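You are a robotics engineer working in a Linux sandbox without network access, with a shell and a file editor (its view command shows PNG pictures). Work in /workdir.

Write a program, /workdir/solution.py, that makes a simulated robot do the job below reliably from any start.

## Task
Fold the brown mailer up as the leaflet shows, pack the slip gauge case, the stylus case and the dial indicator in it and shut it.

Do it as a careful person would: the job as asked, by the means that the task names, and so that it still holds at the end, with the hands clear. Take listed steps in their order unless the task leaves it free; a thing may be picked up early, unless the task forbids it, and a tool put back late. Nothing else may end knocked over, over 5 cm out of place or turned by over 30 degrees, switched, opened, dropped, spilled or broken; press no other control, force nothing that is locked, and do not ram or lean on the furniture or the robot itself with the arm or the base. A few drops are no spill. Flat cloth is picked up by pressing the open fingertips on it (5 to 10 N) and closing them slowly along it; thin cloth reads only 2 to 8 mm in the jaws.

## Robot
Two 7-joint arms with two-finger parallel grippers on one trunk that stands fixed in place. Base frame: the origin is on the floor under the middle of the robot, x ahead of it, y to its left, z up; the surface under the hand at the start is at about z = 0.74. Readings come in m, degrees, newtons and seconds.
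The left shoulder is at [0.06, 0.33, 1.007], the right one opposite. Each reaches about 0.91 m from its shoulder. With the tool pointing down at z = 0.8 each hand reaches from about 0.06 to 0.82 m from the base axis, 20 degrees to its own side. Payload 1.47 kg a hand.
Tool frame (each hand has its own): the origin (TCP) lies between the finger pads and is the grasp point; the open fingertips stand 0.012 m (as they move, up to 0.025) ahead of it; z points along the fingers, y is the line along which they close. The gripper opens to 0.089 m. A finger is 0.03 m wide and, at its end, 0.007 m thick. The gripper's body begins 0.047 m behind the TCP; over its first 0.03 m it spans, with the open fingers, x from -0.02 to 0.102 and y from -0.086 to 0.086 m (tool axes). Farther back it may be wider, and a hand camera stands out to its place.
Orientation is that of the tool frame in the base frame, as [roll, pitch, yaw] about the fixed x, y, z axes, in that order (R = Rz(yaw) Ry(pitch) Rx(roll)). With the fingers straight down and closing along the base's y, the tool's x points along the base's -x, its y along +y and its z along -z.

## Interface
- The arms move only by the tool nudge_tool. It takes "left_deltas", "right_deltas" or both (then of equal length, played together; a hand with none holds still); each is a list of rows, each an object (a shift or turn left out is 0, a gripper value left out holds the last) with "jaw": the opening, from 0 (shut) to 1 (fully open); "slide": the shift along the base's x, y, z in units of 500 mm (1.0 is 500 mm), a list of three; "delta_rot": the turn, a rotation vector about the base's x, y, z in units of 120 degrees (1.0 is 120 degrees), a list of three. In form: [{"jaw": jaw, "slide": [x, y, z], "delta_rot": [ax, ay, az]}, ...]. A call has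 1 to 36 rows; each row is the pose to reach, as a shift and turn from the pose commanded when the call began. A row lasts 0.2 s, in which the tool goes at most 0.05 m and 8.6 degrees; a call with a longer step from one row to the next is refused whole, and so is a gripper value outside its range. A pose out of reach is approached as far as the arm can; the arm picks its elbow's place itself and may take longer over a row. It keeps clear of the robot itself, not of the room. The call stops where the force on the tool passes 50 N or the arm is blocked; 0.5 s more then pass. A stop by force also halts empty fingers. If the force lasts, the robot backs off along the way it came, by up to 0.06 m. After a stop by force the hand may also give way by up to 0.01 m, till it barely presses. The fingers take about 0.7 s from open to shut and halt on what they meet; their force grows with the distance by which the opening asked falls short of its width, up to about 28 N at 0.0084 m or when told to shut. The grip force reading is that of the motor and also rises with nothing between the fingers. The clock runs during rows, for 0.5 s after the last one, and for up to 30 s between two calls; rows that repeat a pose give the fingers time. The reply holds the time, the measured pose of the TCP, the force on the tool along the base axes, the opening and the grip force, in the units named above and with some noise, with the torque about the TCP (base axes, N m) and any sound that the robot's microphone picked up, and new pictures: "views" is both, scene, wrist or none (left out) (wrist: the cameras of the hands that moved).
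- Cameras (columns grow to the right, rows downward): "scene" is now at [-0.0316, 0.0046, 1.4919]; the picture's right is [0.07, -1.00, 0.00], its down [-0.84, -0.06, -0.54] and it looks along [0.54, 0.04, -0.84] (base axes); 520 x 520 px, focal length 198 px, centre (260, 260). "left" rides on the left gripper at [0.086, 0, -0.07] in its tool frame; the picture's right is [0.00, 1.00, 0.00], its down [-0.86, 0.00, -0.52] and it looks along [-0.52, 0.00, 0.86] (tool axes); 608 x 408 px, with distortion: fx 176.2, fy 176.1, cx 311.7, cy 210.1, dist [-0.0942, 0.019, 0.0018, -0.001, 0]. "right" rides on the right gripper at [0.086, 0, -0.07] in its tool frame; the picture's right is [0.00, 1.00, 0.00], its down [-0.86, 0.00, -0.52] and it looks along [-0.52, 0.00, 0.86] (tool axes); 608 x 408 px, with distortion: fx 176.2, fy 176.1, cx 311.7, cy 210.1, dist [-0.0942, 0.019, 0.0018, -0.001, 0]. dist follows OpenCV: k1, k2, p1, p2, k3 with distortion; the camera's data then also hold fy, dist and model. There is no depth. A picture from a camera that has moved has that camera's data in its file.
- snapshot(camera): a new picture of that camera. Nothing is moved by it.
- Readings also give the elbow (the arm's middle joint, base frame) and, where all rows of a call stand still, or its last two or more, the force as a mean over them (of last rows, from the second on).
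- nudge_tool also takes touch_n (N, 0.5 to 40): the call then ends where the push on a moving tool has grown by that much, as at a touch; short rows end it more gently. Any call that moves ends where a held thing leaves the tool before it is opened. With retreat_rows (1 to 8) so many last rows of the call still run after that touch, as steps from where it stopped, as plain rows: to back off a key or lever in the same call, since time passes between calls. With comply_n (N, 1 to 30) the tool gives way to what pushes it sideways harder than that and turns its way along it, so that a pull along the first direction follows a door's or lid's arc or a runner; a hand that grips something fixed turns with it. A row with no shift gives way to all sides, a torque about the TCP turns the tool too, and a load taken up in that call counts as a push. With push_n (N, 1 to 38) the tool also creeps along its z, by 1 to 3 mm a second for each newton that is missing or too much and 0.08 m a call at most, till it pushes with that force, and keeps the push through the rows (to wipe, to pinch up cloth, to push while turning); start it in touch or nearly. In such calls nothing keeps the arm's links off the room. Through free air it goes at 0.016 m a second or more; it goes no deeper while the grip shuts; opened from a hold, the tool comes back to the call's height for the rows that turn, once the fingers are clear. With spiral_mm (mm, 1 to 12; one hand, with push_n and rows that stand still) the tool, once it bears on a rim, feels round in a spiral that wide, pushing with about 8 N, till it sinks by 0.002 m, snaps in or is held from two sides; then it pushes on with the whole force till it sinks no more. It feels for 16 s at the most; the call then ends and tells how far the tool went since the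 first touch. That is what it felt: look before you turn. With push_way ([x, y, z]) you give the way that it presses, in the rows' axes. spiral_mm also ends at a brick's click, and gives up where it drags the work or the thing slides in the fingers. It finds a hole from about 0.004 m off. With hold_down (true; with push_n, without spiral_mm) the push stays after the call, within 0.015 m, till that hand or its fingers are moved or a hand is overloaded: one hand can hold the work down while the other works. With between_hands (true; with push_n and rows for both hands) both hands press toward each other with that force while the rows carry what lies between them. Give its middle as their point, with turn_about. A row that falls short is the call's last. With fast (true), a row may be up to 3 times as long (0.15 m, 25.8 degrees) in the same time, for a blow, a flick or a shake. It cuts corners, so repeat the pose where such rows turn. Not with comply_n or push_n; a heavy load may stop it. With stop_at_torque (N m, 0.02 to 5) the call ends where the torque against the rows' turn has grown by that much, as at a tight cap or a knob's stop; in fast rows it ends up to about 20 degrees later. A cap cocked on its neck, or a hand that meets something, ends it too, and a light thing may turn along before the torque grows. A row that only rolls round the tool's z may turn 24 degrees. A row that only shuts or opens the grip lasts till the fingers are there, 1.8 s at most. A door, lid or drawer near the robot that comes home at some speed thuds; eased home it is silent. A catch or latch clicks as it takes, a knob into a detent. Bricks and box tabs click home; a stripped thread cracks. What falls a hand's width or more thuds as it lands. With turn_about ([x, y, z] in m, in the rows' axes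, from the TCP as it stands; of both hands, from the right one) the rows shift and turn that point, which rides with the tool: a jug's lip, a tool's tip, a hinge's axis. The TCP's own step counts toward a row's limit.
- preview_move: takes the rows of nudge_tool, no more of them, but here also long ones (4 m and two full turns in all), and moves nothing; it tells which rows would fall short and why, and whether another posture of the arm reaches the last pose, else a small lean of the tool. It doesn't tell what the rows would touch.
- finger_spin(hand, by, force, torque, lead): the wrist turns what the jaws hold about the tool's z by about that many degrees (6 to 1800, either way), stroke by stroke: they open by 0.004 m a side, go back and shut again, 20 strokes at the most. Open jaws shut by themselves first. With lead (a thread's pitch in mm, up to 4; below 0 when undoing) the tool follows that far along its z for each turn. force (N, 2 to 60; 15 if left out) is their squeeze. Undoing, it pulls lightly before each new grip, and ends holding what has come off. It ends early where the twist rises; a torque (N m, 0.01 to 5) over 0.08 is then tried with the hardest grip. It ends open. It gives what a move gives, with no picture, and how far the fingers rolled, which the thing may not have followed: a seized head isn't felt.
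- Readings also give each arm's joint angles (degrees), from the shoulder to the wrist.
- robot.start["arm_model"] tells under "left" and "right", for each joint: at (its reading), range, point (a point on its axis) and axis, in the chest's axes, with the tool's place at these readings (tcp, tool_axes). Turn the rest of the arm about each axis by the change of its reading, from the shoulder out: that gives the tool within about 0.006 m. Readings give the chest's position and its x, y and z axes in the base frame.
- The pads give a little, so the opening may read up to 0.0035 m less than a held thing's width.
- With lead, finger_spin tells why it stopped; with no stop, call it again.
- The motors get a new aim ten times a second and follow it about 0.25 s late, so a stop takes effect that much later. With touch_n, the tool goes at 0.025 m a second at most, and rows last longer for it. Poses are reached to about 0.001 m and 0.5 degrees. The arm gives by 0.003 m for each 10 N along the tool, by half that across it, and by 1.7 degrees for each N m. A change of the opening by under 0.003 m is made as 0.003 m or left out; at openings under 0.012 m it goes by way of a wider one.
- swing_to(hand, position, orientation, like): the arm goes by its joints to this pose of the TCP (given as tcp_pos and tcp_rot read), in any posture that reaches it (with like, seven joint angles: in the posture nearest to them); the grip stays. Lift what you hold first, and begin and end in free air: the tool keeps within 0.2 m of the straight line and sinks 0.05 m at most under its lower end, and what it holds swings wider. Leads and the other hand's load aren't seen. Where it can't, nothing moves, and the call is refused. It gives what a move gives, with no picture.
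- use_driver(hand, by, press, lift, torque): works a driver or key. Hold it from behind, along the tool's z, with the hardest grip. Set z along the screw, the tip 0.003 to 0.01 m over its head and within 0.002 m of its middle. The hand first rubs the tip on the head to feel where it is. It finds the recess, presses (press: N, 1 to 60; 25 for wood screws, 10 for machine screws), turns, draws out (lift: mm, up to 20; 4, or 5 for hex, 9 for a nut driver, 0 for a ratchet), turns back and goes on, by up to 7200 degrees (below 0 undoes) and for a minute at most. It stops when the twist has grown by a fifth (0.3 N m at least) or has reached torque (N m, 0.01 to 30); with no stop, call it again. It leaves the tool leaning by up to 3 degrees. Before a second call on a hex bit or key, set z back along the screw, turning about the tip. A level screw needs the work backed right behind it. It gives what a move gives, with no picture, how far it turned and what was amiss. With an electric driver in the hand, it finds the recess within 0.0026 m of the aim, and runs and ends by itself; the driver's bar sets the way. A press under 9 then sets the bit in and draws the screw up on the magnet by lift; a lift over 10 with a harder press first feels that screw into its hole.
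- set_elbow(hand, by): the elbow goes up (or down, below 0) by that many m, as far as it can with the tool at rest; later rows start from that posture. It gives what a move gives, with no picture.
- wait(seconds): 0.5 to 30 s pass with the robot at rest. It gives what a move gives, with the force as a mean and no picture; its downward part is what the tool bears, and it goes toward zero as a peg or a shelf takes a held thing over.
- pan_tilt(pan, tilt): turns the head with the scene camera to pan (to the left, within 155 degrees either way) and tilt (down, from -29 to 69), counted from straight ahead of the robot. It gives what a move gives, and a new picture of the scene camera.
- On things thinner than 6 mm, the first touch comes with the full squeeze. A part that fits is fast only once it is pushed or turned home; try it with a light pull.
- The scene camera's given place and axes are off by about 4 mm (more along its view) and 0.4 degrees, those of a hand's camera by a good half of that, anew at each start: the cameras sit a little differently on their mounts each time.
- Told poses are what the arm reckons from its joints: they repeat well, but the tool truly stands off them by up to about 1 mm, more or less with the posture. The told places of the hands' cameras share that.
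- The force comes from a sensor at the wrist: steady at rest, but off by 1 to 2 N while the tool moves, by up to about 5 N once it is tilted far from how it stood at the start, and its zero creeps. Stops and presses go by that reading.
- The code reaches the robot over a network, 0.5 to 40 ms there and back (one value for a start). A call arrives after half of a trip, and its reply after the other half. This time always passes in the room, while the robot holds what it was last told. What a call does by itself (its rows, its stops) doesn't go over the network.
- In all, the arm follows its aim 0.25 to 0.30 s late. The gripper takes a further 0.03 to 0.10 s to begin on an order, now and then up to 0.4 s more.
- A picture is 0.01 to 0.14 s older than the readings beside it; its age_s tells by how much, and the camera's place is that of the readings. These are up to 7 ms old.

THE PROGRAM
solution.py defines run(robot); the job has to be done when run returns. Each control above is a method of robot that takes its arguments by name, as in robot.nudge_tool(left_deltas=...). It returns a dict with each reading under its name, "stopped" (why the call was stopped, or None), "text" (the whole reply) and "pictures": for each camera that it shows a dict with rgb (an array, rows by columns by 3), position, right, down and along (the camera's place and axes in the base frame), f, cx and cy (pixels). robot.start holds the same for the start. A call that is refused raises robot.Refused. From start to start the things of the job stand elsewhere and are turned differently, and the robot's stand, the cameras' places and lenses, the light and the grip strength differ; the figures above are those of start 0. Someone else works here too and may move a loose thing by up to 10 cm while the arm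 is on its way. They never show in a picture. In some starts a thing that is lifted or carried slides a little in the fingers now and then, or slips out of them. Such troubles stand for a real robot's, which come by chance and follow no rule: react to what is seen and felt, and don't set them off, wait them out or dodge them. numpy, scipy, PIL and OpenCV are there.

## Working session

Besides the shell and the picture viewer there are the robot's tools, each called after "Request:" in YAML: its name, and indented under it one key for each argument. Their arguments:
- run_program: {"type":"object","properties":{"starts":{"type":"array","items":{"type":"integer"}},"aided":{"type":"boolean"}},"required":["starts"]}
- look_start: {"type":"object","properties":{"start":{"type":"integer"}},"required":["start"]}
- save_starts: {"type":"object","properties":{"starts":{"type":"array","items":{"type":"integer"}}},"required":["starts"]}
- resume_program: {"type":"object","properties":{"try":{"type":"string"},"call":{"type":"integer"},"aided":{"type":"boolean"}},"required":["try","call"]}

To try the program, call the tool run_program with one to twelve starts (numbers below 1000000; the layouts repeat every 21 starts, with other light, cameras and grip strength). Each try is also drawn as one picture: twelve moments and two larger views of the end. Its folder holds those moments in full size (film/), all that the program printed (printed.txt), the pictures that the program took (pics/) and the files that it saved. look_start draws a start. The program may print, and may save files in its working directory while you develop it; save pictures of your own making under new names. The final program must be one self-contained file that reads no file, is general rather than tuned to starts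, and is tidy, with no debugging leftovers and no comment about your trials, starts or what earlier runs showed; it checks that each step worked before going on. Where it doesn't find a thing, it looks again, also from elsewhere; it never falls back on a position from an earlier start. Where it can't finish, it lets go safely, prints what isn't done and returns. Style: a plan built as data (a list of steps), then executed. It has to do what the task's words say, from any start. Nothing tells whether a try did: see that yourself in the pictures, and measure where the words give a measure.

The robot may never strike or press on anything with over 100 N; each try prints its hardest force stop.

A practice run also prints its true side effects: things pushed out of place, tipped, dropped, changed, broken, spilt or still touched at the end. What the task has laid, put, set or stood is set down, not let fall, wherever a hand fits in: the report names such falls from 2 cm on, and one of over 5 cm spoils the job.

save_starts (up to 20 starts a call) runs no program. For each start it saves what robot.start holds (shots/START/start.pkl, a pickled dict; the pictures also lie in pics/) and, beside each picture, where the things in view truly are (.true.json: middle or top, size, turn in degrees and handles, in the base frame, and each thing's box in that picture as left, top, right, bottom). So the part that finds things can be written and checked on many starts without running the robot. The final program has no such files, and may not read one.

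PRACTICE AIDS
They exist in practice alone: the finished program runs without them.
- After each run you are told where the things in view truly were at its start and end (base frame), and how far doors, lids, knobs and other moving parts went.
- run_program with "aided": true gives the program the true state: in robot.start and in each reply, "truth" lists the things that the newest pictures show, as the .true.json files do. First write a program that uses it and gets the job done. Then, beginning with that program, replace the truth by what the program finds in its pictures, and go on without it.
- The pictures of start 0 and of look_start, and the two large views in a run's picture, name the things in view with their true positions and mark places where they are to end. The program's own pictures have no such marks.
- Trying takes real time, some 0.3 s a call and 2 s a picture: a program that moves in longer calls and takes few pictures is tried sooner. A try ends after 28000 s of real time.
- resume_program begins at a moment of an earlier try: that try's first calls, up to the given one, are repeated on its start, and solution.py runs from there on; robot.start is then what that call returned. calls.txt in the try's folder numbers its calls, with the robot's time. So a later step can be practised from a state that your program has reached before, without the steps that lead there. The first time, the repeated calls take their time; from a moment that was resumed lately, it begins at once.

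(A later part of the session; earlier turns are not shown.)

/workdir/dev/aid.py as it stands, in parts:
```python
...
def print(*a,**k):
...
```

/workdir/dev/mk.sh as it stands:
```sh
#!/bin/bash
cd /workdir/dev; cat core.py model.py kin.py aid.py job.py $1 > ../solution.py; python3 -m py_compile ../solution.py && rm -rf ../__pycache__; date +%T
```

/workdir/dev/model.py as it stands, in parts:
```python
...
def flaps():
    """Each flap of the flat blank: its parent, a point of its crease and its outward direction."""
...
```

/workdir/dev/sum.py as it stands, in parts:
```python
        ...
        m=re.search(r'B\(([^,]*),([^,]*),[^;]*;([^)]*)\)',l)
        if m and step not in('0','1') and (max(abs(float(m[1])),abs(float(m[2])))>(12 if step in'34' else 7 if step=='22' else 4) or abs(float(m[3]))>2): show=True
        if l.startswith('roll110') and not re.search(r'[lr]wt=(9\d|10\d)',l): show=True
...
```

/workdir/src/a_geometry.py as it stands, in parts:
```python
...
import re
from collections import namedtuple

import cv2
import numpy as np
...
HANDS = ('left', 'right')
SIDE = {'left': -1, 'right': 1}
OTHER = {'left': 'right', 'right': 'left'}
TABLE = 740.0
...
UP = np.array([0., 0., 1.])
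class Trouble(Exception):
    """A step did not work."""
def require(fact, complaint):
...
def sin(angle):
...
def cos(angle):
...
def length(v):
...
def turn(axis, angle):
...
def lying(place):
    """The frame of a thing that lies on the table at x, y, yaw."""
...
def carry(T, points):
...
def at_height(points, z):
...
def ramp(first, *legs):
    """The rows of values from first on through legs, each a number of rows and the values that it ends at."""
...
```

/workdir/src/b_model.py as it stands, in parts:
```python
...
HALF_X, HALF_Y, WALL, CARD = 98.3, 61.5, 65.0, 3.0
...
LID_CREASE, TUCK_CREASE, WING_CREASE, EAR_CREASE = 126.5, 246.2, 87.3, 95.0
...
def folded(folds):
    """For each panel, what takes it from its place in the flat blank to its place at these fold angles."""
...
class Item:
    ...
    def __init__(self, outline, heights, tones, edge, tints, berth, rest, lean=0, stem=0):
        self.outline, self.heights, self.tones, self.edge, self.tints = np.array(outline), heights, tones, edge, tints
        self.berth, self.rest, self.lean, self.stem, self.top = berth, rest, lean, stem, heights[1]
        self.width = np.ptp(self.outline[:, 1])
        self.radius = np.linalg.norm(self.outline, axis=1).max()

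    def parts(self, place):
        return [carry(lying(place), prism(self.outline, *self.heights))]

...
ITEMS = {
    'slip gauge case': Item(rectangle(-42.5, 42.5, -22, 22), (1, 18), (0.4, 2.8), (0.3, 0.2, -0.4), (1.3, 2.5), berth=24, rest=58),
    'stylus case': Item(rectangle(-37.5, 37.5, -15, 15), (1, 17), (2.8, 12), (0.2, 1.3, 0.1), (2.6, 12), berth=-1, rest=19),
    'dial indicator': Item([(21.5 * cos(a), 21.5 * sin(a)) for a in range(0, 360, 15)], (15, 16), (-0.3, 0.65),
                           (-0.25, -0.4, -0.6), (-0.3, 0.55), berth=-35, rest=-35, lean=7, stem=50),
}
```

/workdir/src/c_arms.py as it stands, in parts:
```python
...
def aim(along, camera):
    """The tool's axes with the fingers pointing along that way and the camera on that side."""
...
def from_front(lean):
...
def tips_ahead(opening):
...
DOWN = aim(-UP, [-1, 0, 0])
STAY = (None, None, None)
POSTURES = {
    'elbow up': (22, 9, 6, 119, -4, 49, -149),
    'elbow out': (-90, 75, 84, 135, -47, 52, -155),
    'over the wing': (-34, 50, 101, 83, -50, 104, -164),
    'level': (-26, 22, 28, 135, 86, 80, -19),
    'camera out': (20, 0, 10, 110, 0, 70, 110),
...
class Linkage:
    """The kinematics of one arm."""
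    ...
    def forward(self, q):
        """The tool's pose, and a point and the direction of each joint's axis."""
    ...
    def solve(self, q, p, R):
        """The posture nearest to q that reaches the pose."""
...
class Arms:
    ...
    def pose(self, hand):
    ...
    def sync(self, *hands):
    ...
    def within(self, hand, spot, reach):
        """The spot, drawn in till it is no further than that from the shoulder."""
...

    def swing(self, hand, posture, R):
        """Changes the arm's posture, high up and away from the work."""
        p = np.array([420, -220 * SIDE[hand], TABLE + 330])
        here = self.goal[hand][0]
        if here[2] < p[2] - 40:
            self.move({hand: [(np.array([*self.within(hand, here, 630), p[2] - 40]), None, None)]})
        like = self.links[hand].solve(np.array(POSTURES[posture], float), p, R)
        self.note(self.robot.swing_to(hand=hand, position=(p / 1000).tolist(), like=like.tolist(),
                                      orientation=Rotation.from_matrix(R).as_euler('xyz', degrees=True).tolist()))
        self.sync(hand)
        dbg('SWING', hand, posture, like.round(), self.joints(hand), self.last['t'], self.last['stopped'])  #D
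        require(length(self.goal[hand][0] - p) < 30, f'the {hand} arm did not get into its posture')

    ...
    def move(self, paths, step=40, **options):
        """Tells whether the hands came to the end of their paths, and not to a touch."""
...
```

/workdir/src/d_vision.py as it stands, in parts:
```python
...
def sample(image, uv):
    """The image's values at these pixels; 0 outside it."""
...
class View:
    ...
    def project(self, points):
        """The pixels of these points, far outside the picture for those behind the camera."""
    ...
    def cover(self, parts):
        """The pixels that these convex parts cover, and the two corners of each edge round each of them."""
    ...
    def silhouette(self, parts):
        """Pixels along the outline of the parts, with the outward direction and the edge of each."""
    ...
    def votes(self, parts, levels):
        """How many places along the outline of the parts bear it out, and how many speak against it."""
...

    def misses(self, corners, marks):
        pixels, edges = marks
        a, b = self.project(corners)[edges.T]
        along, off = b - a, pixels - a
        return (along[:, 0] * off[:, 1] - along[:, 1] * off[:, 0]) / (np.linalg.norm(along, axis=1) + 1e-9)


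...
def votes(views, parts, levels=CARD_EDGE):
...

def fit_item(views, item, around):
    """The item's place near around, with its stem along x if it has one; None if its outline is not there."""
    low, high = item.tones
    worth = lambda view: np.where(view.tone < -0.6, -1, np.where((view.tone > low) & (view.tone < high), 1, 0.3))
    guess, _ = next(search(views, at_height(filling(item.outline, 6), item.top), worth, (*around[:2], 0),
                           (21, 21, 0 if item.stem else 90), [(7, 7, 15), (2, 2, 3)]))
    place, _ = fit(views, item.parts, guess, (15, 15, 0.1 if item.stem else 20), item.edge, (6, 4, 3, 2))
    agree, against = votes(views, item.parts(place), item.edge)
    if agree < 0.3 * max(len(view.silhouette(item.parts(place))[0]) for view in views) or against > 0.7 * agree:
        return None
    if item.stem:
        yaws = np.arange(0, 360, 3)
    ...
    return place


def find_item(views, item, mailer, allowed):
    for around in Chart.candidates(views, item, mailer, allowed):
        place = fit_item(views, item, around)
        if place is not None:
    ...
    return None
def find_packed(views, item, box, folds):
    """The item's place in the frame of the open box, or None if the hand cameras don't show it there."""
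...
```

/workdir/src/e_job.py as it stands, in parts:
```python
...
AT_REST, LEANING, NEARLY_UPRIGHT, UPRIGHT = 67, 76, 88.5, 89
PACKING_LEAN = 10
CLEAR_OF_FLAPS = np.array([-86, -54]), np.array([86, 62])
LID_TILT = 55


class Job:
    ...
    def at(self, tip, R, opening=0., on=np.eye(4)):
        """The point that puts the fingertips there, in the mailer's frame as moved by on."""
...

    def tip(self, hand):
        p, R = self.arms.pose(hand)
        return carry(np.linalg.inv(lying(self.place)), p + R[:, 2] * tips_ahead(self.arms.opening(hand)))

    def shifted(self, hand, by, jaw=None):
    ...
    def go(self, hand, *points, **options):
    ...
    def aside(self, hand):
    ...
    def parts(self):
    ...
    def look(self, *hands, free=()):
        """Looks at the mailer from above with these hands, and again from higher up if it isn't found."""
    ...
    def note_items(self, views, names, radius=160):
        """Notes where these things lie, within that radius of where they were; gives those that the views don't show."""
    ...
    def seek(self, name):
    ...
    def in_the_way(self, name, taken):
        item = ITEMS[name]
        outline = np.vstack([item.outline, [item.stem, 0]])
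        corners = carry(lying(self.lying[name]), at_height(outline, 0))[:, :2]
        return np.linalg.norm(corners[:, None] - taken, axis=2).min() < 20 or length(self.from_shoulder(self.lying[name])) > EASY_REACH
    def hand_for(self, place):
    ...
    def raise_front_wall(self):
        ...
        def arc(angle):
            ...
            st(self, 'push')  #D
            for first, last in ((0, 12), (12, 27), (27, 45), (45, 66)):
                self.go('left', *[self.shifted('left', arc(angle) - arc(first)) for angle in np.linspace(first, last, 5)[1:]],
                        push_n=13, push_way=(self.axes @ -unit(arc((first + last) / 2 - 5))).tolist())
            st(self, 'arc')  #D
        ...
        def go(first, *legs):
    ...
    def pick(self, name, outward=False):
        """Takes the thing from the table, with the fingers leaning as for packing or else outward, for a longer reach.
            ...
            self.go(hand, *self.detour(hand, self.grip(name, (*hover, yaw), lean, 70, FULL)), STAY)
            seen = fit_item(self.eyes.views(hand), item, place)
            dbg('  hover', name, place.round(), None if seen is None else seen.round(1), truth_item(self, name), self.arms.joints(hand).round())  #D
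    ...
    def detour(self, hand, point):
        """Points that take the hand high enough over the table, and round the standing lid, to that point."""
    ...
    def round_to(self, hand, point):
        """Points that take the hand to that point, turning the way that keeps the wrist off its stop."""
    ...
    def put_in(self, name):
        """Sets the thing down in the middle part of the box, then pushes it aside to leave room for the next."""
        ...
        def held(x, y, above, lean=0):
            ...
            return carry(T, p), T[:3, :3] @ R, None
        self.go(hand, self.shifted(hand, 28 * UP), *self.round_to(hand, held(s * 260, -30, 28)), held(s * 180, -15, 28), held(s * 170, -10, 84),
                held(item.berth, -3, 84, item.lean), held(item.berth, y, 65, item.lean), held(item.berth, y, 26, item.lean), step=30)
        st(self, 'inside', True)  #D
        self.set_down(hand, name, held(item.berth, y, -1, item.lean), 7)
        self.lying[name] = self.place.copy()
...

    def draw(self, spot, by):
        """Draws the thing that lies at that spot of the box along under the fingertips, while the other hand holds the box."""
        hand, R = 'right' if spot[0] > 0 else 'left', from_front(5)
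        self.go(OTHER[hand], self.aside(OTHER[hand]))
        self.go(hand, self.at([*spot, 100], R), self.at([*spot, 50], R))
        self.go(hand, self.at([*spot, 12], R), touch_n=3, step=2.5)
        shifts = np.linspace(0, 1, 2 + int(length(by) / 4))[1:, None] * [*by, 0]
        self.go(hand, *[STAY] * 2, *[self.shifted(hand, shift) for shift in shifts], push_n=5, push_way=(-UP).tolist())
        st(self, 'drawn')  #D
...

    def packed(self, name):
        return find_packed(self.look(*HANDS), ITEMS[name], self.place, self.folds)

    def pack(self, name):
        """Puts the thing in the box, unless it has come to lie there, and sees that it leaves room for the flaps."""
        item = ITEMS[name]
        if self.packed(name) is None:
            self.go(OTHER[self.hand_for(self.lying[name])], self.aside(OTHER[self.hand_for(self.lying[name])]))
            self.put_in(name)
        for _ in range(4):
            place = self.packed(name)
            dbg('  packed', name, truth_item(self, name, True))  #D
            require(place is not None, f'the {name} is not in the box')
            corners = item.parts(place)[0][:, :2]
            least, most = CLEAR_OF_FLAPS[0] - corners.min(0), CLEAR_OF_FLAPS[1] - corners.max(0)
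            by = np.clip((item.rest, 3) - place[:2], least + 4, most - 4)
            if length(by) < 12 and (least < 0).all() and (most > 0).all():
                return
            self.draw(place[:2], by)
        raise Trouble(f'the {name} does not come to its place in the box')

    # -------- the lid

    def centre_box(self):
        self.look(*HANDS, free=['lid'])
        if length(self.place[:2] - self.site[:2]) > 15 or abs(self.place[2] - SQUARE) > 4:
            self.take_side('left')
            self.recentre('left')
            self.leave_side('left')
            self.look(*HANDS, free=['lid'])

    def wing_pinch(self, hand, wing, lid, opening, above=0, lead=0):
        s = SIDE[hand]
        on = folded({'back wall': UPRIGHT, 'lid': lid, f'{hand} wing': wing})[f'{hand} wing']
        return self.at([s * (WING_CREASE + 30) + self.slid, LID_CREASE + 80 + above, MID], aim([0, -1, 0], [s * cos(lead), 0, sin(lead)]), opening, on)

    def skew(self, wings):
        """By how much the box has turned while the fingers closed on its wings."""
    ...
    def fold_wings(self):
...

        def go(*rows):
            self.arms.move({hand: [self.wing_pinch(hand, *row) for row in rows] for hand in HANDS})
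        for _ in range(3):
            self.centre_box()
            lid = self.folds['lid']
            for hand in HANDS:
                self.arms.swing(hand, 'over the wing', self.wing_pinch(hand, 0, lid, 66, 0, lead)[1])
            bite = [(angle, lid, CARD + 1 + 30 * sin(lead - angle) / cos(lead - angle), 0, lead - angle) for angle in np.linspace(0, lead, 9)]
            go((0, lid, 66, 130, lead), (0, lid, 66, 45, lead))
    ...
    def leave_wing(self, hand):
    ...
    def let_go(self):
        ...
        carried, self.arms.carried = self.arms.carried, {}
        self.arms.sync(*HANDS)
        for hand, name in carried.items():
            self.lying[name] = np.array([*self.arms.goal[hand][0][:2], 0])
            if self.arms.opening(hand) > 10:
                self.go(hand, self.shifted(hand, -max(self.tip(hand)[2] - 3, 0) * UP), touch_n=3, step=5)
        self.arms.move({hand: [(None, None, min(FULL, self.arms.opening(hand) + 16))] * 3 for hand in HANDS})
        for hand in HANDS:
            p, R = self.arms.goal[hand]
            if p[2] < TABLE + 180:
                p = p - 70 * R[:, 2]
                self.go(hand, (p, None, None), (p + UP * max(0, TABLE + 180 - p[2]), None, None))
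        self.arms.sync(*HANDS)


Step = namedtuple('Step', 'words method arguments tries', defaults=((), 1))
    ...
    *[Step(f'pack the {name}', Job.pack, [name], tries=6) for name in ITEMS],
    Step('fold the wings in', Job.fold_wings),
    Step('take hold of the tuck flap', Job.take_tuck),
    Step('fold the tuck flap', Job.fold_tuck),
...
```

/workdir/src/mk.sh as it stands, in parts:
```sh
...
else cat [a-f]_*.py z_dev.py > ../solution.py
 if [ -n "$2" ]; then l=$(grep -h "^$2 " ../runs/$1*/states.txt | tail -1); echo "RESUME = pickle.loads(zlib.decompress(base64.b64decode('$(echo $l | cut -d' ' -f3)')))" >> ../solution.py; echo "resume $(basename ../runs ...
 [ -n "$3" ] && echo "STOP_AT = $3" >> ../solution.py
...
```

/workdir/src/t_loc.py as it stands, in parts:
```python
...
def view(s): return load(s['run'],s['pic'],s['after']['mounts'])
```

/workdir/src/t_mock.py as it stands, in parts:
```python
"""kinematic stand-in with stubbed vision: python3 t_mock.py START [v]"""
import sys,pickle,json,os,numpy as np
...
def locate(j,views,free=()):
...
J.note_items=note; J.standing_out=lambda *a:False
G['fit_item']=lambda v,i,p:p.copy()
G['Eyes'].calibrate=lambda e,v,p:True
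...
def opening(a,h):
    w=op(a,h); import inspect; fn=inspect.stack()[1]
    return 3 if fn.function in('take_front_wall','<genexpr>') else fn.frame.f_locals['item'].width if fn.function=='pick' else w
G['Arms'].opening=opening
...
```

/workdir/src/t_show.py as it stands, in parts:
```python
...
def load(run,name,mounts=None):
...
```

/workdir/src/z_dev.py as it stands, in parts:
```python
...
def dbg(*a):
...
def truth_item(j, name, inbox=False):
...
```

```bash
cd /workdir/src; cat > /tmp/k.py <<'E'
import pickle
for f in ('a_geometry','b_model','c_arms'): exec(open('/workdir/src/'+f+'.py').read())
np.set_printoptions(precision=0,suppress=True,linewidth=200)
st=pickle.load(open('/workdir/shots/0/start.pkl','rb')); K={h:Linkage(st,h) for h in HANDS}
print(K['left'].low,K['left'].high)
A=turn(UP,-90)
def wing(h):
    s=SIDE[h]; on=folded({'back wall':89,'lid':2})[f'{h} wing']; return A@on[:3,:3]@aim([0,-1,0],[s*cos(50),0,sin(50)])
tuck=A@folded({'back wall':89,'lid':55})['tuck'][:3,:3]@aim([-1,0,0],[0,-1,0])
m=folded({'back wall':89,'lid':55}); top=carry(m['lid'],[-25,TUCK_CREASE-45,0]); fr=carry(m['tuck'],[-25,TUCK_CREASE+30,-3])
cases=[(h,'elbow up',turn(UP,-15*SIDE[h])@DOWN) for h in HANDS]+[(h,'elbow out',A@aim([-SIDE[h]*sin(40),0,-cos(40)],[0,-1,0])) for h in HANDS]+[(h,'over the wing',wing(h)) for h in HANDS]+[('right','level',tuck),('left','camera out',A@aim(np.cross(top-fr,[1,0,0]),[-1,0,0]))]
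for h,n,R in cases:
    o=[]
    for x,y,z in ((420,220,330),(420,270,400),(440,300,380)):
        p=np.array([x,-y*SIDE[h],TABLE+z]); q=K[h].solve(np.array(POSTURES[n],float),p,R); a,b=K[h].forward(q)[:2]
        o.append(f"{q} m{length(a-p):.0f}")
    print(h[0],n[:9].ljust(9),*o)
E
python3 /tmp/k.py; grep -h SWING ../runs/051_start16/log.txt | cut -c1-160
```

```text
[-175. -116. -175.   -3. -175.  -95. -175.] [175. 118. 175. 181. 175. 178. 175.]
l elbow up  [  16.  -20.    1.  120.    0.   80. -148.] m0 [  13.  -20.   -3.  109.   -1.   91. -155.] m0 [  11.  -18.   -5.  110.   -1.   88. -159.] m0
r elbow up  [  16.  -20.    1.  120.    0.   80. -148.] m0 [  13.  -20.   -3.  109.   -1.   91. -155.] m0 [  11.  -18.   -5.  110.   -1.   88. -159.] m0
l elbow out [ -97.   69.  121.  131.  -23.   70. -141.] m0 [ -98.   66.  126.  118.  -18.   83. -143.] m0 [ -98.   67.  122.  116.  -20.   84. -148.] m0
r elbow out [ -97.   69.  121.  131.  -23.   70. -140.] m0 [ -98.   66.  126.  118.  -18.   83. -143.] m0 [ -98.   67.  122.  116.  -20.   84. -148.] m0
l over the  [ -74.   57.  126.  117.  -44.  101. -161.] m0 [ -76.   56.  132.  105.  -42.  112. -167.] m0 [ -78.   58.  129.  107.  -46.  110. -171.] m0
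r over the  [ -74.   57.  126.  117.  -44.  101. -161.] m0 [ -76.   56.  132.  105.  -42.  112. -167.] m0 [ -78.   58.  129.  107.  -46.  111. -171.] m0
r level     [-44.  -4.  19. 137.  74. 108. -10.] m0 [-47.  -6.  14. 128.  72. 118.  -1.] m0 [-48.   2.  14. 123.  69. 117.  -3.] m0
l camera ou [ 11.  12.   1.  86.   8. 119. 103.] m0 [  8.  14.  -2.  72.   5. 132.  98.] m0 [  6.  17.  -4.  72.   3. 130.  93.] m0
SWING left elbow up [  16.  -20.    1.  120.    0.   80. -148.] [  15.9  -19.9    0.9  119.9    0.4   80.  -148.3] 2.9 None
SWING right elbow up [  16.  -20.    1.  120.    0.   80. -148.] [  14.   -20.     2.5  120.1    0.9   79.8 -148.7] 10.6 None
SWING left elbow up [  16.  -20.    1.  120.    0.   80. -148.] [  16.2  -20.1    0.6  120.2    0.3   79.8 -148.2] 84.5 None
SWING right elbow up [  16.  -20.    1.  120.    0.   80. -148.] [  15.6  -20.     1.2  120.1    0.3   79.9 -148.4] 86.7 None
SWING right elbow out [ -97.   69.  121.  131.  -23.   70. -141.] [ -95.3   70.8  121.3  130.8  -25.5   71.2 -138.5] 291.1 None
SWING left elbow out [ -97.   69.  121.  131.  -23.   70. -141.] [ -95.3   70.7  121.3  130.7  -25.4   71.4 -138.9] 324.2 None
SWING left elbow up [  16.  -20.    1.  120.    0.   80. -148.] [  15.8  -19.8    0.8  119.9    0.5   80.1 -148.5] 356.5 None
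SWING right elbow up [  16.  -20.    1.  120.    0.   80. -148.] [  15.5  -20.     1.4  120.1    0.3   79.8 -148.3] 360.6 None
SWING left over the wing [ -72.   57.  125.  114.  -43.  103. -162.] [ -70.9   57.6  124.9  114.3  -43.6  103.5 -161.2] 448.5 None
SWING right over the wing [ -72.   56.  125.  114.  -43.  103. -161.] [ -71.    57.4  124.8  114.1  -43.4  103.4 -160.2] 452.9 None
SWING right level [-44.  -4.  19. 137.  74. 108. -10.] [-41.7  -4.2  17.2 137.3  73.9 108.2 -10.1] 477.7 None
SWING left camera out [ 11.  12.   1.  86.   8. 119. 103.] [  9.4  12.5   2.7  85.7   7.7 119.3 103.4] 489.3 None
```

```bash
cd /workdir/src; python3 - <<'E'
def sub(f,pairs):
    s=open(f).read()
    for a,b in pairs:
        assert s.count(a)==1,(f,s.count(a),a[:70])
        s=s.replace(a,b)
    open(f,'w').write(s)
sub('a_geometry.py',[("from collections import namedtuple\n","from collections import namedtuple\nfrom contextlib import suppress\n")])
sub('c_arms.py',[('''    def swing(self, hand, posture, R):
        """Changes the arm's posture, high up and away from the work."""
        p = np.array([420, -220 * SIDE[hand], TABLE + 330])
        here = self.goal[hand][0]
        if here[2] < p[2] - 40:
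            self.move({hand: [(np.array([*self.within(hand, here, 630), p[2] - 40]), None, None)]})
''','''    def rise(self, hand, height):
        """Takes the hand up to that height over the table, or nearly."""
        here = self.goal[hand][0]
        if here[2] < TABLE + height:
            with suppress(Trouble):
                self.move({hand: [(np.array([*self.within(hand, here, 630), TABLE + height]), None, None)]})
            self.sync(hand)
        require(self.goal[hand][0][2] > TABLE + height - 80, f'the {hand} hand does not come up')

    def swing(self, hand, posture, R):
        """Changes the arm's posture, high up and away from the work."""
        p = np.array([420, -265 * SIDE[hand], TABLE + 400])
        self.rise(hand, 370)
''')])
sub('d_vision.py',[('''    def misses(self, corners, marks):''','''    def clutter(self, points, mailer):
        """The share of these points at which something bright shows that is neither the table nor the mailer."""
        uv = self.project(points)
        return ((sample(self.tone, uv) > -0.5) & (sample(self.bright, uv) > 60) & (sample(self.cover(mailer)[0], uv) < 0.5)).mean()

    def misses(self, corners, marks):'''),
("def fit_item(views, item, around):\n    \"\"\"The item's place near around, with its stem along x if it has one; None if its outline is not there.\"\"\"",
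 "def fit_item(views, item, mailer, around):\n    \"\"\"The item's place near around, with its stem along x if it has one; None if it doesn't stand out there by itself.\"\"\""),
('''    agree, against = votes(views, item.parts(place), item.edge)
    if agree < 0.3 * max(len(view.silhouette(item.parts(place))[0]) for view in views) or against > 0.7 * agree:
        return None
''','''    parts = item.parts(place)
    agree, against = votes(views, parts, item.edge)
    clearest = max(views, key=lambda view: view.votes(parts, item.edge)[0])
    if (agree < 0.3 * max(len(view.silhouette(parts)[0]) for view in views) or against > 0.7 * agree
            or clearest.clutter(carry(lying(place), item.ring), mailer) > 0.27):
        return None
'''),
("place = fit_item(views, item, around)","place = fit_item(views, item, mailer, around)")])
sub('b_model.py',[('''        self.radius = np.linalg.norm(self.outline, axis=1).max()
''','''        self.radius = np.linalg.norm(self.outline, axis=1).max()
        corners = self.outline * (1 + 16 / self.outline.max(0))
        self.ring = at_height(np.linspace(corners, np.roll(corners, 1, 0), 48 // len(corners), endpoint=False).reshape(-1, 2), 8)
''')])
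sub('e_job.py',[
("seen = fit_item(self.eyes.views(hand), item, place)","seen = fit_item(self.eyes.views(hand), item, self.parts(), place)"),
('''            for first, last in ((0, 12), (12, 27), (27, 45), (45, 66)):
                self.go('left', *[self.shifted('left', arc(angle) - arc(first)) for angle in np.linspace(first, last, 5)[1:]],
''','''            for first, last in ((0, 30), (30, 62)):
                self.go('left', *[self.shifted('left', arc(angle) - arc(first)) for angle in np.linspace(first, last, 5)[1:]],
'''),
('''    def tip(self, hand):
        p, R = self.arms.pose(hand)
        return carry(np.linalg.inv(lying(self.place)), p + R[:, 2] * tips_ahead(self.arms.opening(hand)))
''','''    def local(self, point):
        return carry(np.linalg.inv(lying(self.place)), point)

    def tip(self, hand):
        p, R = self.arms.pose(hand)
        return self.local(p + R[:, 2] * tips_ahead(self.arms.opening(hand)))
'''),
('''        self.go(hand, self.shifted(hand, 28 * UP), *self.round_to(hand, held(s * 260, -30, 28)), held(s * 180, -15, 28), held(s * 170, -10, 84),
                held(item.berth, -3, 84, item.lean), held(item.berth, y, 65, item.lean), held(item.berth, y, 26, item.lean), step=30)
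        st(self, 'inside', True)  #D
''','''        self.go(hand, self.shifted(hand, 28 * UP), *self.round_to(hand, held(s * ROOM_TO_TURN, -30, 28)), held(s * 180, -15, 28),
                held(s * 170, -10, 84), held(item.berth, -3, 84, item.lean), STAY, step=30)
        require(self.go(hand, held(item.berth, y, 65, item.lean), held(item.berth, y, 26, item.lean), touch_n=6, step=5),
                f'something is in the way of the {name}')
        st(self, 'inside', True)  #D
'''),
("PACKING_LEAN = 10\n","PACKING_LEAN = 10\nROOM_TO_TURN = 280\n"),
('''        item = ITEMS[name]
        hand, flipped, _ = self.pick(name)
''','''        item, idle = ITEMS[name], OTHER[self.hand_for(self.lying[name])]
        self.go(idle, self.aside(idle))
        hand, flipped, _ = self.pick(name)
'''),
('''    def draw(self, spot, by):
        """Draws the thing that lies at that spot of the box along under the fingertips, while the other hand holds the box."""
        hand, R = 'right' if spot[0] > 0 else 'left', from_front(5)
        self.go(OTHER[hand], self.aside(OTHER[hand]))
        self.go(hand, self.at([*spot, 100], R), self.at([*spot, 50], R))
        self.go(hand, self.at([*spot, 12], R), touch_n=3, step=2.5)
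''','''    def draw(self, spot, by):
        """Draws the thing that lies at that spot along under the fingertips."""
        hand, R = 'right' if spot[0] > 0 else 'left', from_front(5)
        self.go(OTHER[hand], self.aside(OTHER[hand]))
        self.go(hand, *self.detour(hand, self.at([*spot, 90], R)), STAY)
        self.go(hand, self.at([*spot, 12], R), touch_n=3, step=4)
        require(self.tip(hand)[2] < 30, 'something is in the way of the fingers')
'''),
])
s=open('e_job.py').read()
a=s.index("    def packed(self, name):"); b=s.index("    # -------- the lid")
s=s[:a]+'''    def pack(self, name):
        """Puts the thing in the box, wherever it has come to lie, and sees that it leaves room for the flaps."""
        item = ITEMS[name]
        for _ in range(7):
            views = self.look(*HANDS)
            place = find_packed(views, item, self.place, self.folds)
            if place is None:
                if self.beside_box(name) is not None and self.note_items(views, [name]):
                    self.seek(name)
                spot = self.beside_box(name)
                if spot is None:
                    self.put_in(name)
                else:
                    self.draw(spot, (np.sign(spot[0]) * (ROOM_TO_TURN + 20), -30) - spot)
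                    self.lying[name] = np.array([*self.arms.goal[self.hand_for(self.lying[name])][0][:2], self.lying[name][2]])
                continue
            dbg('  packed', name, truth_item(self, name, True))  #D
            corners = item.parts(place)[0][:, :2]
            least, most = CLEAR_OF_FLAPS[0] - corners.min(0), CLEAR_OF_FLAPS[1] - corners.max(0)
            by = np.clip((item.rest, 3) - place[:2], least + 4, most - 4)
            if length(by) < 12 and (least < 0).all() and (most > 0).all():
                return
            self.draw(place[:2], by)
        raise Trouble(f'the {name} does not come to its place in the box')

    def beside_box(self, name):
        """Where the thing lies, if that is too near the box for the hand to turn over it."""
        spot = self.local([*self.lying[name][:2], TABLE])[:2]
        return spot if abs(spot[0]) < ROOM_TO_TURN - 20 else None

'''+s[b:]
open('e_job.py','w').write(s)
sub('e_job.py',[
('''            lid = self.folds['lid']
            for hand in HANDS:
''','''            lid = self.folds['lid']
            self.arms.move({hand: [self.aside(hand)] for hand in HANDS})
            for hand in HANDS:
'''),
('''        def go(*rows):
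            self.arms.move({hand: [self.wing_pinch(hand, *row) for row in rows] for hand in HANDS})
        for _ in range(3):
''','''        def go(*rows, **options):
            return self.arms.move({hand: [self.wing_pinch(hand, *row) for row in rows] for hand in HANDS}, **options)
        for _ in range(3):
'''),
('''        self.arms.sync(*HANDS)
        for hand, name in carried.items():
            self.lying[name] = np.array([*self.arms.goal[hand][0][:2], 0])
            if self.arms.opening(hand) > 10:
                self.go(hand, self.shifted(hand, -max(self.tip(hand)[2] - 3, 0) * UP), touch_n=3, step=5)
''','''        self.arms.sync(*HANDS)
        for hand, name in carried.items():
            if self.arms.opening(hand) > 10:
                x, y, z = self.tip(hand)
                if abs(x) < ROOM_TO_TURN and self.folds['back wall']:
                    self.go(hand, self.shifted(hand, [0, 0, 88 - z]), self.shifted(hand, [SIDE[hand] * (ROOM_TO_TURN + 20) - x, -30 - y, 88 - z]))
                self.go(hand, self.shifted(hand, -max(self.tip(hand)[2] - 3, 0) * UP), touch_n=3, step=5)
            self.lying[name] = np.array([*self.arms.goal[hand][0][:2], 0])
'''),
('''            if p[2] < TABLE + 180:
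                p = p - 70 * R[:, 2]
                self.go(hand, (p, None, None), (p + UP * max(0, TABLE + 180 - p[2]), None, None))
        self.arms.sync(*HANDS)
''','''            if p[2] < TABLE + 180:
                with suppress(Trouble):
                    self.go(hand, (p - 70 * R[:, 2], None, None))
                self.arms.sync(hand)
                self.arms.rise(hand, 200)
'''),
])
s=open('t_mock.py').read()
s=s.replace("G['fit_item']=lambda v,i,p:p.copy()","G['fit_item']=lambda v,i,m,p:p.copy()")
open('t_mock.py','w').write(s)
E
grep -n "def fold_wings" -A32 e_job.py
```

```text
692:    def fold_wings(self):
693-        """Pinches both wings from above, folds them in and tilts the lid by them till they are between the side walls."""
694-        lead = 50
695-
696-        def go(*rows, **options):
697-            return self.arms.move({hand: [self.wing_pinch(hand, *row) for row in rows] for hand in HANDS}, **options)
698-        for _ in range(3):
699-            self.centre_box()
700-            lid = self.folds['lid']
701-            self.arms.move({hand: [self.aside(hand)] for hand in HANDS})
702-            for hand in HANDS:
703-                self.arms.swing(hand, 'over the wing', self.wing_pinch(hand, 0, lid, 66, 0, lead)[1])
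704-            bite = [(angle, lid, CARD + 1 + 30 * sin(lead - angle) / cos(lead - angle), 0, lead - angle) for angle in np.linspace(0, lead, 9)]
705-            go((0, lid, 66, 130, lead), (0, lid, 66, 45, lead))
706-            st(self, 'over', True)  #D
707-            go((0, lid, 66, 0, lead), (0, lid, 52, 0, lead), *bite[:4])
708-            st(self, 'bitten', True)  #D
709-            go(*bite[4:], (lead, lid, 0))
710-            st(self, 'pinched', True)  #D
711-            if all(1.5 < self.arms.opening(hand) < 6 for hand in HANDS):
712-                self.slid = WING_CREASE * sin(self.skew(lead)) / sin(lead)
713-                go(*ramp((lead, lid, 0), (2, lead + 5, lid, 0), (5, 96, lid, 0), (3, 96, lid, 0), (4, 96, 28, 0), (2, 91, 42, 0), (2, 91, LID_TILT, 0)))
714-                st(self, 'tilted', True)  #D
715-                self.folds.update({'lid': LID_TILT, 'left wing': 89, 'right wing': 89})
716-                return
717-            go(*bite[::-1], (0, lid, 66, 130, lead))
718-            self.elbows_up()
719-        raise Trouble('the wings do not come between the fingers')
720-
721-    def leave_wing(self, hand):
722-        self.go(hand, *[self.wing_pinch(hand, 89, LID_TILT, 16)] * 3, self.wing_pinch(hand, 89, LID_TILT, 16, 45))
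723-        self.go(hand, self.shifted(hand, [SIDE[hand] * 70, 20, 70]))
724-
```

```bash
cd /workdir/src; python3 - <<'E'
s=open('e_job.py').read()
a=s.index("    def skew(self, wings):"); b=s.index("    def leave_wing(self, hand):")
s=s[:a]+'''    def move_wings(self, *rows, **options):
        return self.arms.move({hand: [self.wing_pinch(hand, *row) for row in rows] for hand in HANDS}, **options)

    def take_wings(self):
        """Comes down astride both wings and closes on them, which bends them part of the way in."""
        self.centre_box()
        lid = self.folds['lid']
        self.arms.move({hand: [self.aside(hand)] for hand in HANDS})
        for hand in HANDS:
            self.arms.swing(hand, 'over the wing', self.wing_pinch(hand, 0, lid, 66, 0, WING_BITE)[1])
        self.move_wings((0, lid, 66, 130, WING_BITE), (0, lid, 66, 100, WING_BITE), (0, lid, 66, 100, WING_BITE))
        require(self.move_wings((0, lid, 66, 0, WING_BITE), touch_n=8, step=5), 'the fingers do not get astride the wings')
        st(self, 'over', True)  #D
        bite = [(WING_BITE - lead, lid, CARD + 1 + 30 * sin(lead) / cos(lead), 0, lead) for lead in np.linspace(WING_BITE, 0, 9)]
        self.move_wings((0, lid, 52, 0, WING_BITE), *bite[:4])
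        st(self, 'bitten', True)  #D
        self.move_wings(*bite[4:], (WING_BITE, lid, 0))
        st(self, 'pinched', True)  #D
        require(all(1.5 < self.arms.opening(hand) < 6 for hand in HANDS), 'the wings are not between the fingers')

    def fold_wings(self):
        """Folds the wings in and tilts the lid by them till they are between the side walls.

        If the box has turned while the fingers closed, they sit unevenly on the wings, and the hands allow for that.
        """
        place, lid = self.place, self.folds['lid']
        self.folds.update({'left wing': WING_BITE, 'right wing': WING_BITE})
        self.locate(self.eyes.views(*HANDS), ['lid', 'left wing', 'right wing'])
        skew, self.place = np.clip(self.place[2] - place[2], -7, 7), place
        dbg('NOTE skew', skew)  #D
        self.slid = WING_CREASE * sin(skew) / sin(WING_BITE)
        self.move_wings(*ramp((WING_BITE, lid, 0), (2, WING_BITE + 5, lid, 0), (5, 96, lid, 0), (3, 96, lid, 0), (4, 96, 28, 0),
                              (2, 91, 42, 0), (2, 91, LID_TILT, 0)))
        st(self, 'tilted', True)  #D
        self.folds.update({'lid': LID_TILT, 'left wing': 89, 'right wing': 89})

'''+s[b:]
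s=s.replace("LID_TILT = 55\n","WING_BITE, LID_TILT = 50, 55\n")
s=s.replace("    Step('fold the wings in', Job.fold_wings),\n","    Step('take hold of the wings', Job.take_wings, tries=4),\n    Step('fold the wings in', Job.fold_wings),\n")
open('e_job.py','w').write(s)
s=open('t_mock.py').read()
s=s.replace("'take_front_wall','<genexpr>'","'take_front_wall','<genexpr>'")
open('t_mock.py','w').write(s)
s=open('../dev/sum.py').read()
s=s.replace("step=='22'","step=='23'")
open('../dev/sum.py','w').write(s)
E
./mk.sh; for n in 0 13; do timeout 280 python3 t_mock.py $n 2>&1 | tail -5 & done; wait; grep LIMIT /tmp/mock/log.txt; grep -n "^20[3-9] " ../runs/047_start2/calls.txt; grep -E "^(17|18) " ../runs/047_start2/states.txt | cut -d' ' -f1,2
```

```text
15:46:57
The mailer is folded, packed and shut.
0 [456. -12. -80.] [495. -10. -90.] 324 t522 c262 p65 dial[489 454] slip[ 414 -486] styl[ 579 -486] S lim:23lq7
The mailer is folded, packed and shut.
13 [ 443.  -80. -112.] [470. -60. -90.] 324 t531 c262 p65 slip[ 459 -530] styl[ 624 -530] dial[444 400] S lim:16rq7 lim:23lq7
LIMIT right [  17.   -1.  -22.  156.   -3.   15. -175.] 0.0009763859476706197
LIMIT left [ 58.  13. -11. 129. -43.  26. 175.] 0.00023702574223696306
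203:203 380.0 s nudge_tool
204:204 381.4 s nudge_tool
205:205 383.1 s nudge_tool
206:206 383.9 s nudge_tool
207:207 385.0 s nudge_tool
208:208 385.8 s nudge_tool
209:209 387.3 s nudge_tool
17 192
18 207
```

```bash
cd /workdir/src; sed -i 's#\.\./runs/\$1\*/states.txt#$(ls -d ../runs/$1* | head -1)/states.txt#; s#basename \.\./runs/\$1\*#basename $(ls -d ../runs/$1* | head -1)#' mk.sh; ./mk.sh 047_start2 18 17; echo "RESUME['index']=16" >> ../solution.py
```

```text
resume 047_start2 call 207
15:47:16
```

Request:
resume_program:
  try: "047_start2"
  call: 207
  aided: true

```text
start 2: the program ran to its end; ended at 401 s after 11 calls; force stops 0; side effects: dp slips was dropped, not set down; slip gauge case was let fall 7 cm into its place; picture: runs/053_start2/film.png
truly, at the start (base frame, m): brown mailer middle [0.531, -0.12, 0.741], turned -57.0 degrees; slip gauge case middle [0.764, -0.301, 0.749], turned 99.0 degrees; brown mailer inside top [0.534, -0.118, 0.743], turned -57.0 degrees; stylus case middle [0.611, -0.393, 0.748], turned 36.0 degrees; dial indicator middle [0.665, 0.35, 0.748], turned -178.0 degrees; brown mailer left inner wall middle [0.421, 0.05, 0.741], turned to 0.0 degrees (shut 90.0, open 0.0); brown mailer left wall top middle [0.44, 0.02, 0.741], turned to 0.0 degrees (shut 90.0, open 0.0); brown mailer left outer wall middle [0.459, -0.01, 0.741], turned to 0.0 degrees (shut 90.0, open 0.0); brown mailer left back ear middle [0.542, 0.033, 0.741], turned to 0.0 degrees (shut 90.0, open 0.0); brown mailer left front ear middle [0.386, -0.068, 0.741], turned to -0.0 degrees (shut 90.0, open 0.0); brown mailer left lid wing middle [0.627, 0.075, 0.741], turned to 0.0 degrees (shut 90.0, open 0.0); brown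 mailer back wall middle [0.61, -0.069, 0.741], turned to -0.0 degrees (shut 90.0, open 0.0); brown mailer lid middle [0.687, -0.018, 0.741], turned to -0.0 degrees (shut 90.0, open 0.0); brown mailer front wall middle [0.452, -0.171, 0.741], turned to 0.0 degrees (shut 90.0, open 0.0); brown mailer right front ear middle [0.52, -0.273, 0.741], turned to -0.0 degrees (shut 90.0, open 0.0); brown mailer right outer wall middle [0.602, -0.23, 0.741], turned to 0.0 degrees (shut 90.0, open 0.0)
truly, at the end (base frame, m): brown mailer middle [0.494, -0.01, 0.741], turned -90.0 degrees; slip gauge case middle [0.498, -0.067, 0.752], turned 179.0 degrees; brown mailer inside top [0.498, -0.01, 0.743], turned -90.0 degrees; stylus case middle [0.609, -0.476, 0.748], turned 125.0 degrees; dial indicator middle [0.692, 0.44, 0.748], turned 148.0 degrees; brown mailer left lid wing middle [0.553, 0.101, 0.867], turned to -1.2 degrees (shut 90.0, open 0.0); brown mailer right lid wing middle [0.553, -0.121, 0.867], turned to -1.2 degrees (shut 90.0, open 0.0); brown mailer left wall top middle [0.494, 0.085, 0.806], turned to 92.9 degrees (shut 90.0, open 0.0); brown mailer right wall top middle [0.494, -0.105, 0.806], turned to 92.2 degrees (shut 90.0, open 0.0); brown mailer left outer wall middle [0.494, 0.088, 0.774], turned to 89.6 degrees (shut 90.0, open 0.0); brown mailer right outer wall middle [0.494, -0.109, 0.774], turned to 89.6 degrees (shut 90.0, open 0.0); brown mailer left inner wall middle [0.494, 0.081, 0.774], turned to 86.5 degrees (shut 90.0, open 0.0); brown mailer right inner wall middle [0.494, -0.102, 0.774], turned to 87.1 degrees (shut 90.0, open 0.0); brown mailer tuck flap middle [0.547, -0.01, 0.955], turned to 0.1 degrees (shut 90.0, open 0.0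); brown mailer lid middle [0.553, -0.01, 0.866], turned to 4.3 degrees (shut 90.0, open 0.0); brown mailer front wall middle [0.432, -0.01, 0.774], turned to 89.2 degrees (shut 90.0, open 0.0)
truly, parts that move: brown mailer left inner wall turns from 90 (shut) to 0 (open) degrees: 0 at the start, 0 to 109.3 on the way, 86.5 at the end; brown mailer left wall top turns from 90 (shut) to 0 (open) degrees: 0 at the start, -0.7 to 98.6 on the way, 92.9 at the end; brown mailer left outer wall turns from 90 (shut) to 0 (open) degrees: 0 at the start, -0.2 to 90.4 on the way, 89.6 at the end; brown mailer left back ear turns from 90 (shut) to 0 (open) degrees: 0 at the start, -6.2 to 172 on the way, 89.5 at the end; brown mailer left front ear turns from 90 (shut) to 0 (open) degrees: -0 at the start, -1.2 to 172 on the way, 89.5 at the end; brown mailer left lid wing turns from 90 (shut) to 0 (open) degrees: 0 at the start, -4.5 to 1.2 on the way, -1.2 at the end; brown mailer back wall turns from 90 (shut) to 0 (open) degrees: -0 at the start, -0.5 to 91 on the way, 89.3 at the end; brown mailer lid turns from 90 (shut) to 0 (open) degrees: -0 at the start, -2.9 to 8 on the way, 4.3 at the end
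The mailer is folded, packed and shut.
```

```bash
cd /workdir; python3 dev/sum.py 053 all | cut -c1-170 | head -40; cut -c1-130 runs/053*/trace.txt | head -12
```

```text
## 053_start2
16   fit 1 [495.7 -10.6 -90.1] [0.3 0.3 0.2] 532 20
16 looked t387 P(495.7,-10.6,-90.1) front wall~89 back wall~89 lid~6 B(-0.6,-1.7,1.0;0) 
16   inbox [ 23. -18. -90.] 0.38
16   packed slip gauge case (array([ 24., -18.,  12.]), -90, 0)
16 drawn t399 L(-290,-40,200)F(-0,0,-0)w89 R(57,4,22)F(-1,-1,6)w0 B(-1,-2,1;0) 
16   astray right [-0.3 -1.3 -2.6] 0.1 0.5 399.7
16   fit 1 [496.  -10.4 -90. ] [0.3 0.3 0.2] 521 16
16 looked t401 P(496.0,-10.4,-90.0) front wall~89 back wall~89 lid~6 B(-0.4,-2.0,1.0;-0) 
16   inbox [ 59.   5. -90.] 0.63
16   packed slip gauge case (array([57.,  2., 12.]), -91, 0)
16 END real 721
16 
moves  walls  errs 
208 nudge t386.7 B494,-10,741;-90 L436,134,932 F-0,0,0 R437,-155,933 F-0,0,-1 | 478,-35,752;180 609,-476,748;125 692,440,748;148
211 nudge t389.0 B494,-10,741;-90 L456,279,953 F0,0,0 R437,-155,933 F0,0,0 | 478,-35,752;180 609,-476,748;125 692,440,748;148
212 nudge t391.0 B494,-10,741;-90 L456,279,953 F-0,0,0 R475,-34,855 F-0,1,-0 | 478,-35,752;180 609,-476,748;125 692,440,748;148
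213 nudge t395.4 B494,-10,741;-90 L456,279,953 F0,0,-0 R476,-33,786 F0,0,0 | 478,-34,752;180 609,-476,748;125 692,440,748;148
214 nudge t398.6 B494,-10,741;-90 L456,279,953 F0,0,-0 R497,-68,786 F-1,1,6 | 498,-67,752;179 609,-476,748;125 692,440,748;148
215 nudge t399.7 B494,-10,741;-90 L456,279,953 F0,0,-0 R497,-69,864 F-0,0,-0 | 498,-67,752;179 609,-476,748;125 692,440,748;148
216 nudge t401.4 B494,-10,741;-90 L436,134,932 F0,0,0 R435,-155,932 F0,0,-1 | 498,-67,752;179 609,-476,748;125 692,440,748;148
```

```bash
cd /workdir/src; ./mk.sh 051_start9 16; echo "RESUME['call']=264; RESUME['job']['lying']['slip gauge case']=np.array([484.,-129,0])
_sk=skip
def skip(j,i,w):
    r=_sk(j,i,w)
    if i==16: j.arms.sync(*HANDS)
    return r" >> ../solution.py
```

```text
resume 051_start9 call 245
16:01:19
```

Request:
resume_program:
  try: "051_start9"
  call: 264
  aided: true

```text
start 9: the program ran to its end; ended at 648 s after 125 calls; force stops 0; side effects: none; picture: runs/054_start9/film.png
truly, at the start (base frame, m): brown mailer middle [0.468, -0.032, 0.741], turned -106.0 degrees; slip gauge case middle [0.486, -0.341, 0.749], turned -47.0 degrees; brown mailer inside top [0.472, -0.033, 0.743], turned -106.0 degrees; stylus case middle [0.707, -0.271, 0.748], turned -86.0 degrees; dial indicator middle [0.556, 0.395, 0.748], turned 161.0 degrees; brown mailer right inner wall middle [0.412, -0.226, 0.741], turned to 0.0 degrees (shut 90.0, open 0.0); brown mailer right wall top middle [0.422, -0.192, 0.741], turned to 0.0 degrees (shut 90.0, open 0.0); brown mailer right back ear middle [0.523, -0.175, 0.741], turned to 0.0 degrees (shut 90.0, open 0.0); brown mailer right outer wall middle [0.432, -0.158, 0.741], turned to 0.0 degrees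 (shut 90.0, open 0.0); brown mailer right lid wing middle [0.617, -0.191, 0.741], turned to 0.0 degrees (shut 90.0, open 0.0); brown mailer left front ear middle [0.413, 0.112, 0.741], turned to -0.0 degrees (shut 90.0, open 0.0); brown mailer left wall top middle [0.515, 0.128, 0.741], turned to 0.0 degrees (shut 90.0, open 0.0); brown mailer left inner wall middle [0.525, 0.162, 0.741], turned to 0.0 degrees (shut 90.0, open 0.0); brown mailer left outer wall middle [0.505, 0.094, 0.741], turned to 0.0 degrees (shut 90.0, open 0.0); brown mailer right front ear middle [0.345, -0.124, 0.741], turned to -0.0 degrees (shut 90.0, open 0.0); brown mailer front wall middle [0.378, -0.006, 0.741], turned to 0.0 degrees (shut 90.0, open 0.0)
truly, at the end (base frame, m): brown mailer left wall top middle [0.495, 0.085, 0.806], turned to 92.2 degrees (shut 90.0, open 0.0); brown mailer right wall top middle [0.495, -0.105, 0.807], turned to 90.2 degrees (shut 90.0, open 0.0); brown mailer left lid wing middle [0.495, 0.077, 0.78], turned to 89.1 degrees (shut 90.0, open 0.0); brown mailer left outer wall middle [0.495, 0.089, 0.774], turned to 89.6 degrees (shut 90.0, open 0.0); brown mailer left inner wall middle [0.495, 0.081, 0.774], turned to 87.2 degrees (shut 90.0, open 0.0); brown mailer lid middle [0.495, -0.01, 0.804], turned to 91.0 degrees (shut 90.0, open 0.0); brown mailer right outer wall middle [0.495, -0.108, 0.774], turned to 89.6 degrees (shut 90.0, open 0.0); brown mailer right lid wing middle [0.495, -0.097, 0.78], turned to 89.1 degrees (shut 90.0, open 0.0); brown mailer right inner wall middle [0.495, -0.101, 0.774], turned to 89.2 degrees (shut 90.0, open 0.0); brown mailer front wall middle [0.433, -0.01, 0.774], turned to 89.2 degrees (shut 90.0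, open 0.0); brown mailer back wall middle [0.556, -0.01, 0.774], turned to 91.2 degrees (shut 90.0, open 0.0)
truly, parts that move: brown mailer right inner wall turns from 90 (shut) to 0 (open) degrees: 0 at the start, -0.1 to 105.8 on the way, 89.2 at the end; brown mailer right wall top turns from 90 (shut) to 0 (open) degrees: 0 at the start, 0 to 95.9 on the way, 90.2 at the end; brown mailer right back ear turns from 90 (shut) to 0 (open) degrees: 0 at the start, -6.4 to 172 on the way, 89.6 at the end; brown mailer right outer wall turns from 90 (shut) to 0 (open) degrees: 0 at the start, 0 to 90.4 on the way, 89.6 at the end; brown mailer right lid wing turns from 90 (shut) to 0 (open) degrees: 0 at the start, -5.4 to 90.3 on the way, 89.1 at the end; brown mailer left front ear turns from 90 (shut) to 0 (open) degrees: -0 at the start, -1.7 to 172 on the way, 89.5 at the end; brown mailer left wall top turns from 90 (shut) to 0 (open) degrees: 0 at the start, -0.7 to 98.9 on the way, 92.2 at the end; brown mailer left inner wall turns from 90 (shut) to 0 (open) degrees: 0 at the start, 0 to 109.6 on the way, 87.2 at the end
The mailer is folded, packed and shut.
```

```bash
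cd /workdir; python3 dev/sum.py 054 16 19 20 | cut -c1-190 | head -60
```

```text
## 054_start9
16   fit 1 [494.7 -10.6 -90. ] [0.3 0.4 0.2] 513 46
16 looked t428 P(494.7,-10.6,-90.0) front wall~89 back wall~89 lid~3 B(-0.6,-1.7,1.0;0) riw=88 
16   inbox [-72. -32. -54.] -0.15
16   items {'slip': array([ 482., -180.,   -1.])}
16 drawn t445 L(-289,-40,200)F(0,0,0)w89 R(300,-28,20)F(-1,1,5)w0 B(-1,-2,1;0) riw=88 
16   astray right [-2.  -1.3 -2.7] 0.4 0.7 447.7
16   fit 1 [494.9 -10.8 -90. ] [0.3 0.3 0.2] 555 3
16 looked t449 P(494.9,-10.8,-90.0) front wall~89 back wall~89 lid~3 B(-0.8,-1.9,1.0;0) riw=88 
16   inbox [-72. -30. -60.] -0.15
16   hover slip gauge case [ 462. -311.   -1.] [ 465.3 -312.4   -0.6] [ 463. -311.    0.] [-106.  -22.  106.  130.   25.   57.  -16.]
16 gripped t461 L(-290,-40,201)F(0,0,-0)w89 R(301,-29,3)F(0,-0,3)w0 B(-1,-2,1;0) riw=88 
16   hover slip gauge case [ 465. -312.   -1.] None [ 534. -268.    6.] [-108.  -22.  108.  129.   26.   58.  -17.]
16   items {'slip': array([ 536., -268.,    8.])}
16   hover slip gauge case [ 536. -268.    8.] [ 532.6 -269.5    5.2] [ 534. -268.    6.] [-24.  23.  34. 113. -14.  59.  10.]
16 gripped t482 L(-230,-76,318)F(0,0,-0)w89 R(258,38,4)F(1,0,-0)w44 B(-1,-2,1;0) riw=88 
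16 inside t493 L(-230,-75,318)F(0,0,0)w89q[18,-20,-0,120,-0,80,-148] R(24,5,29)F(1,0,-1)w44q[-13,34,51,120,-51,41,-108] B(-1,-2,1;0) riw=88 
16 set t496 L(-230,-75,318)F(-0,-0,0)w89 R(24,5,7)F(0,0,-0)w44 B(-1,-2,1;0) riw=88 
16 shoved t503 L(-230,-75,318)F(0,-0,-0)w89 R(23,4,11)F(-0,0,-0)w0 B(-1,-2,1;0) riw=88 
16   fit 1 [494.9 -10.9 -90.1] [0.3 0.3 0.2] 594 5
16 looked t506 P(494.9,-10.9,-90.1) front wall~89 back wall~89 lid~3 B(-0.9,-1.9,1.0;0) fw=89 riw=88 
16   inbox [ 60.   2. -90.] 0.63
16   packed slip gauge case (array([58.,  3., 12.]), -89, 0)
17   packed stylus case (array([20.,  6., 11.]), 90, 0)
18   packed dial indicator (array([-34.,  -1.,  11.]), 90, 0)
19   fit 6 [494.6 -10.9 -90.2   1.8] [0.3 0.3 0.2 0.6] 592 10
19 looked t565 P(494.6,-10.9,-90.2) front wall~89 back wall~89 lid~2 B(-0.9,-1.6,1.0;0) fw=89 riw=88 
19 SWING left over the wing [ -75.   55.  132.  105.  -42.  112. -167.] [ -74.1   56.3  132.   105.   -43.1  112.6 -165.9] 571.4 None
19 SWING right over the wing [ -75.   55.  132.  105.  -42.  112. -166.] [ -73.7   56.2  131.7  104.5  -43.   112.8 -165.8] 574.5 None
19 over t581 L(-116,61,146)F(-0,-0,0)w66q[-37,58,87,101,-60,82,-160] R(118,61,146)F(1,0,0)w66q[-42,59,89,104,-60,82,-160] B(-1,-1,1;0) riw=88 
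19 bitten t583 L(-117,53,146)F(-2,1,0)w22q[-39,58,89,103,-60,82,-158] R(117,52,145)F(3,1,-0)w22q[-43,58,91,106,-60,82,-159] B(-5,2,2;1) llw=18 riw=88 rlw=19 
19 pinched t590 L(-107,39,146)F(-2,0,-1)w3q[-39,57,90,105,-59,82,-156] R(107,39,145)F(3,0,0)w3q[-43,57,91,108,-59,81,-157] B(-1,2,2;3) llw=47 riw=88 rlw=54 
20   fit 6 [498.3 -10.9 -87.1   3.2  46.5  54.7] [0.3 0.5 0.3 0.4 0.9 1.3] 337 24
20 NOTE skew 3.1883465081924527
20 tilted t595 L(-86,-16,94)F(1,0,-0)w3q[-41,27,85,148,-116,58,-47] R(87,-24,83)F(-2,1,-0)w3q[-46,28,87,151,-119,59,-45] B(1,3,2;-1) llw=91 riw=89 rlw=90 rwt=90 
23 entered t637 L(-24,-22,85)F(-0,-0,3)w44 R(94,11,70)F(2,-1,14)w0 B(-2,4,1;-1) lid=66 riw=89 rwt=90 tf=119  QLIM
23 end t648 P(494.1,-11.5,-88.8) front wall~89 back wall~89 lid~88  bw=91 fw=89 lid=91 riw=89 rwt=90 
23 END real 1185
moves  walls  errs -0.9,-2.0 -0.9,-1.9 -0.8,-1.9 -0.9,-2.0
```

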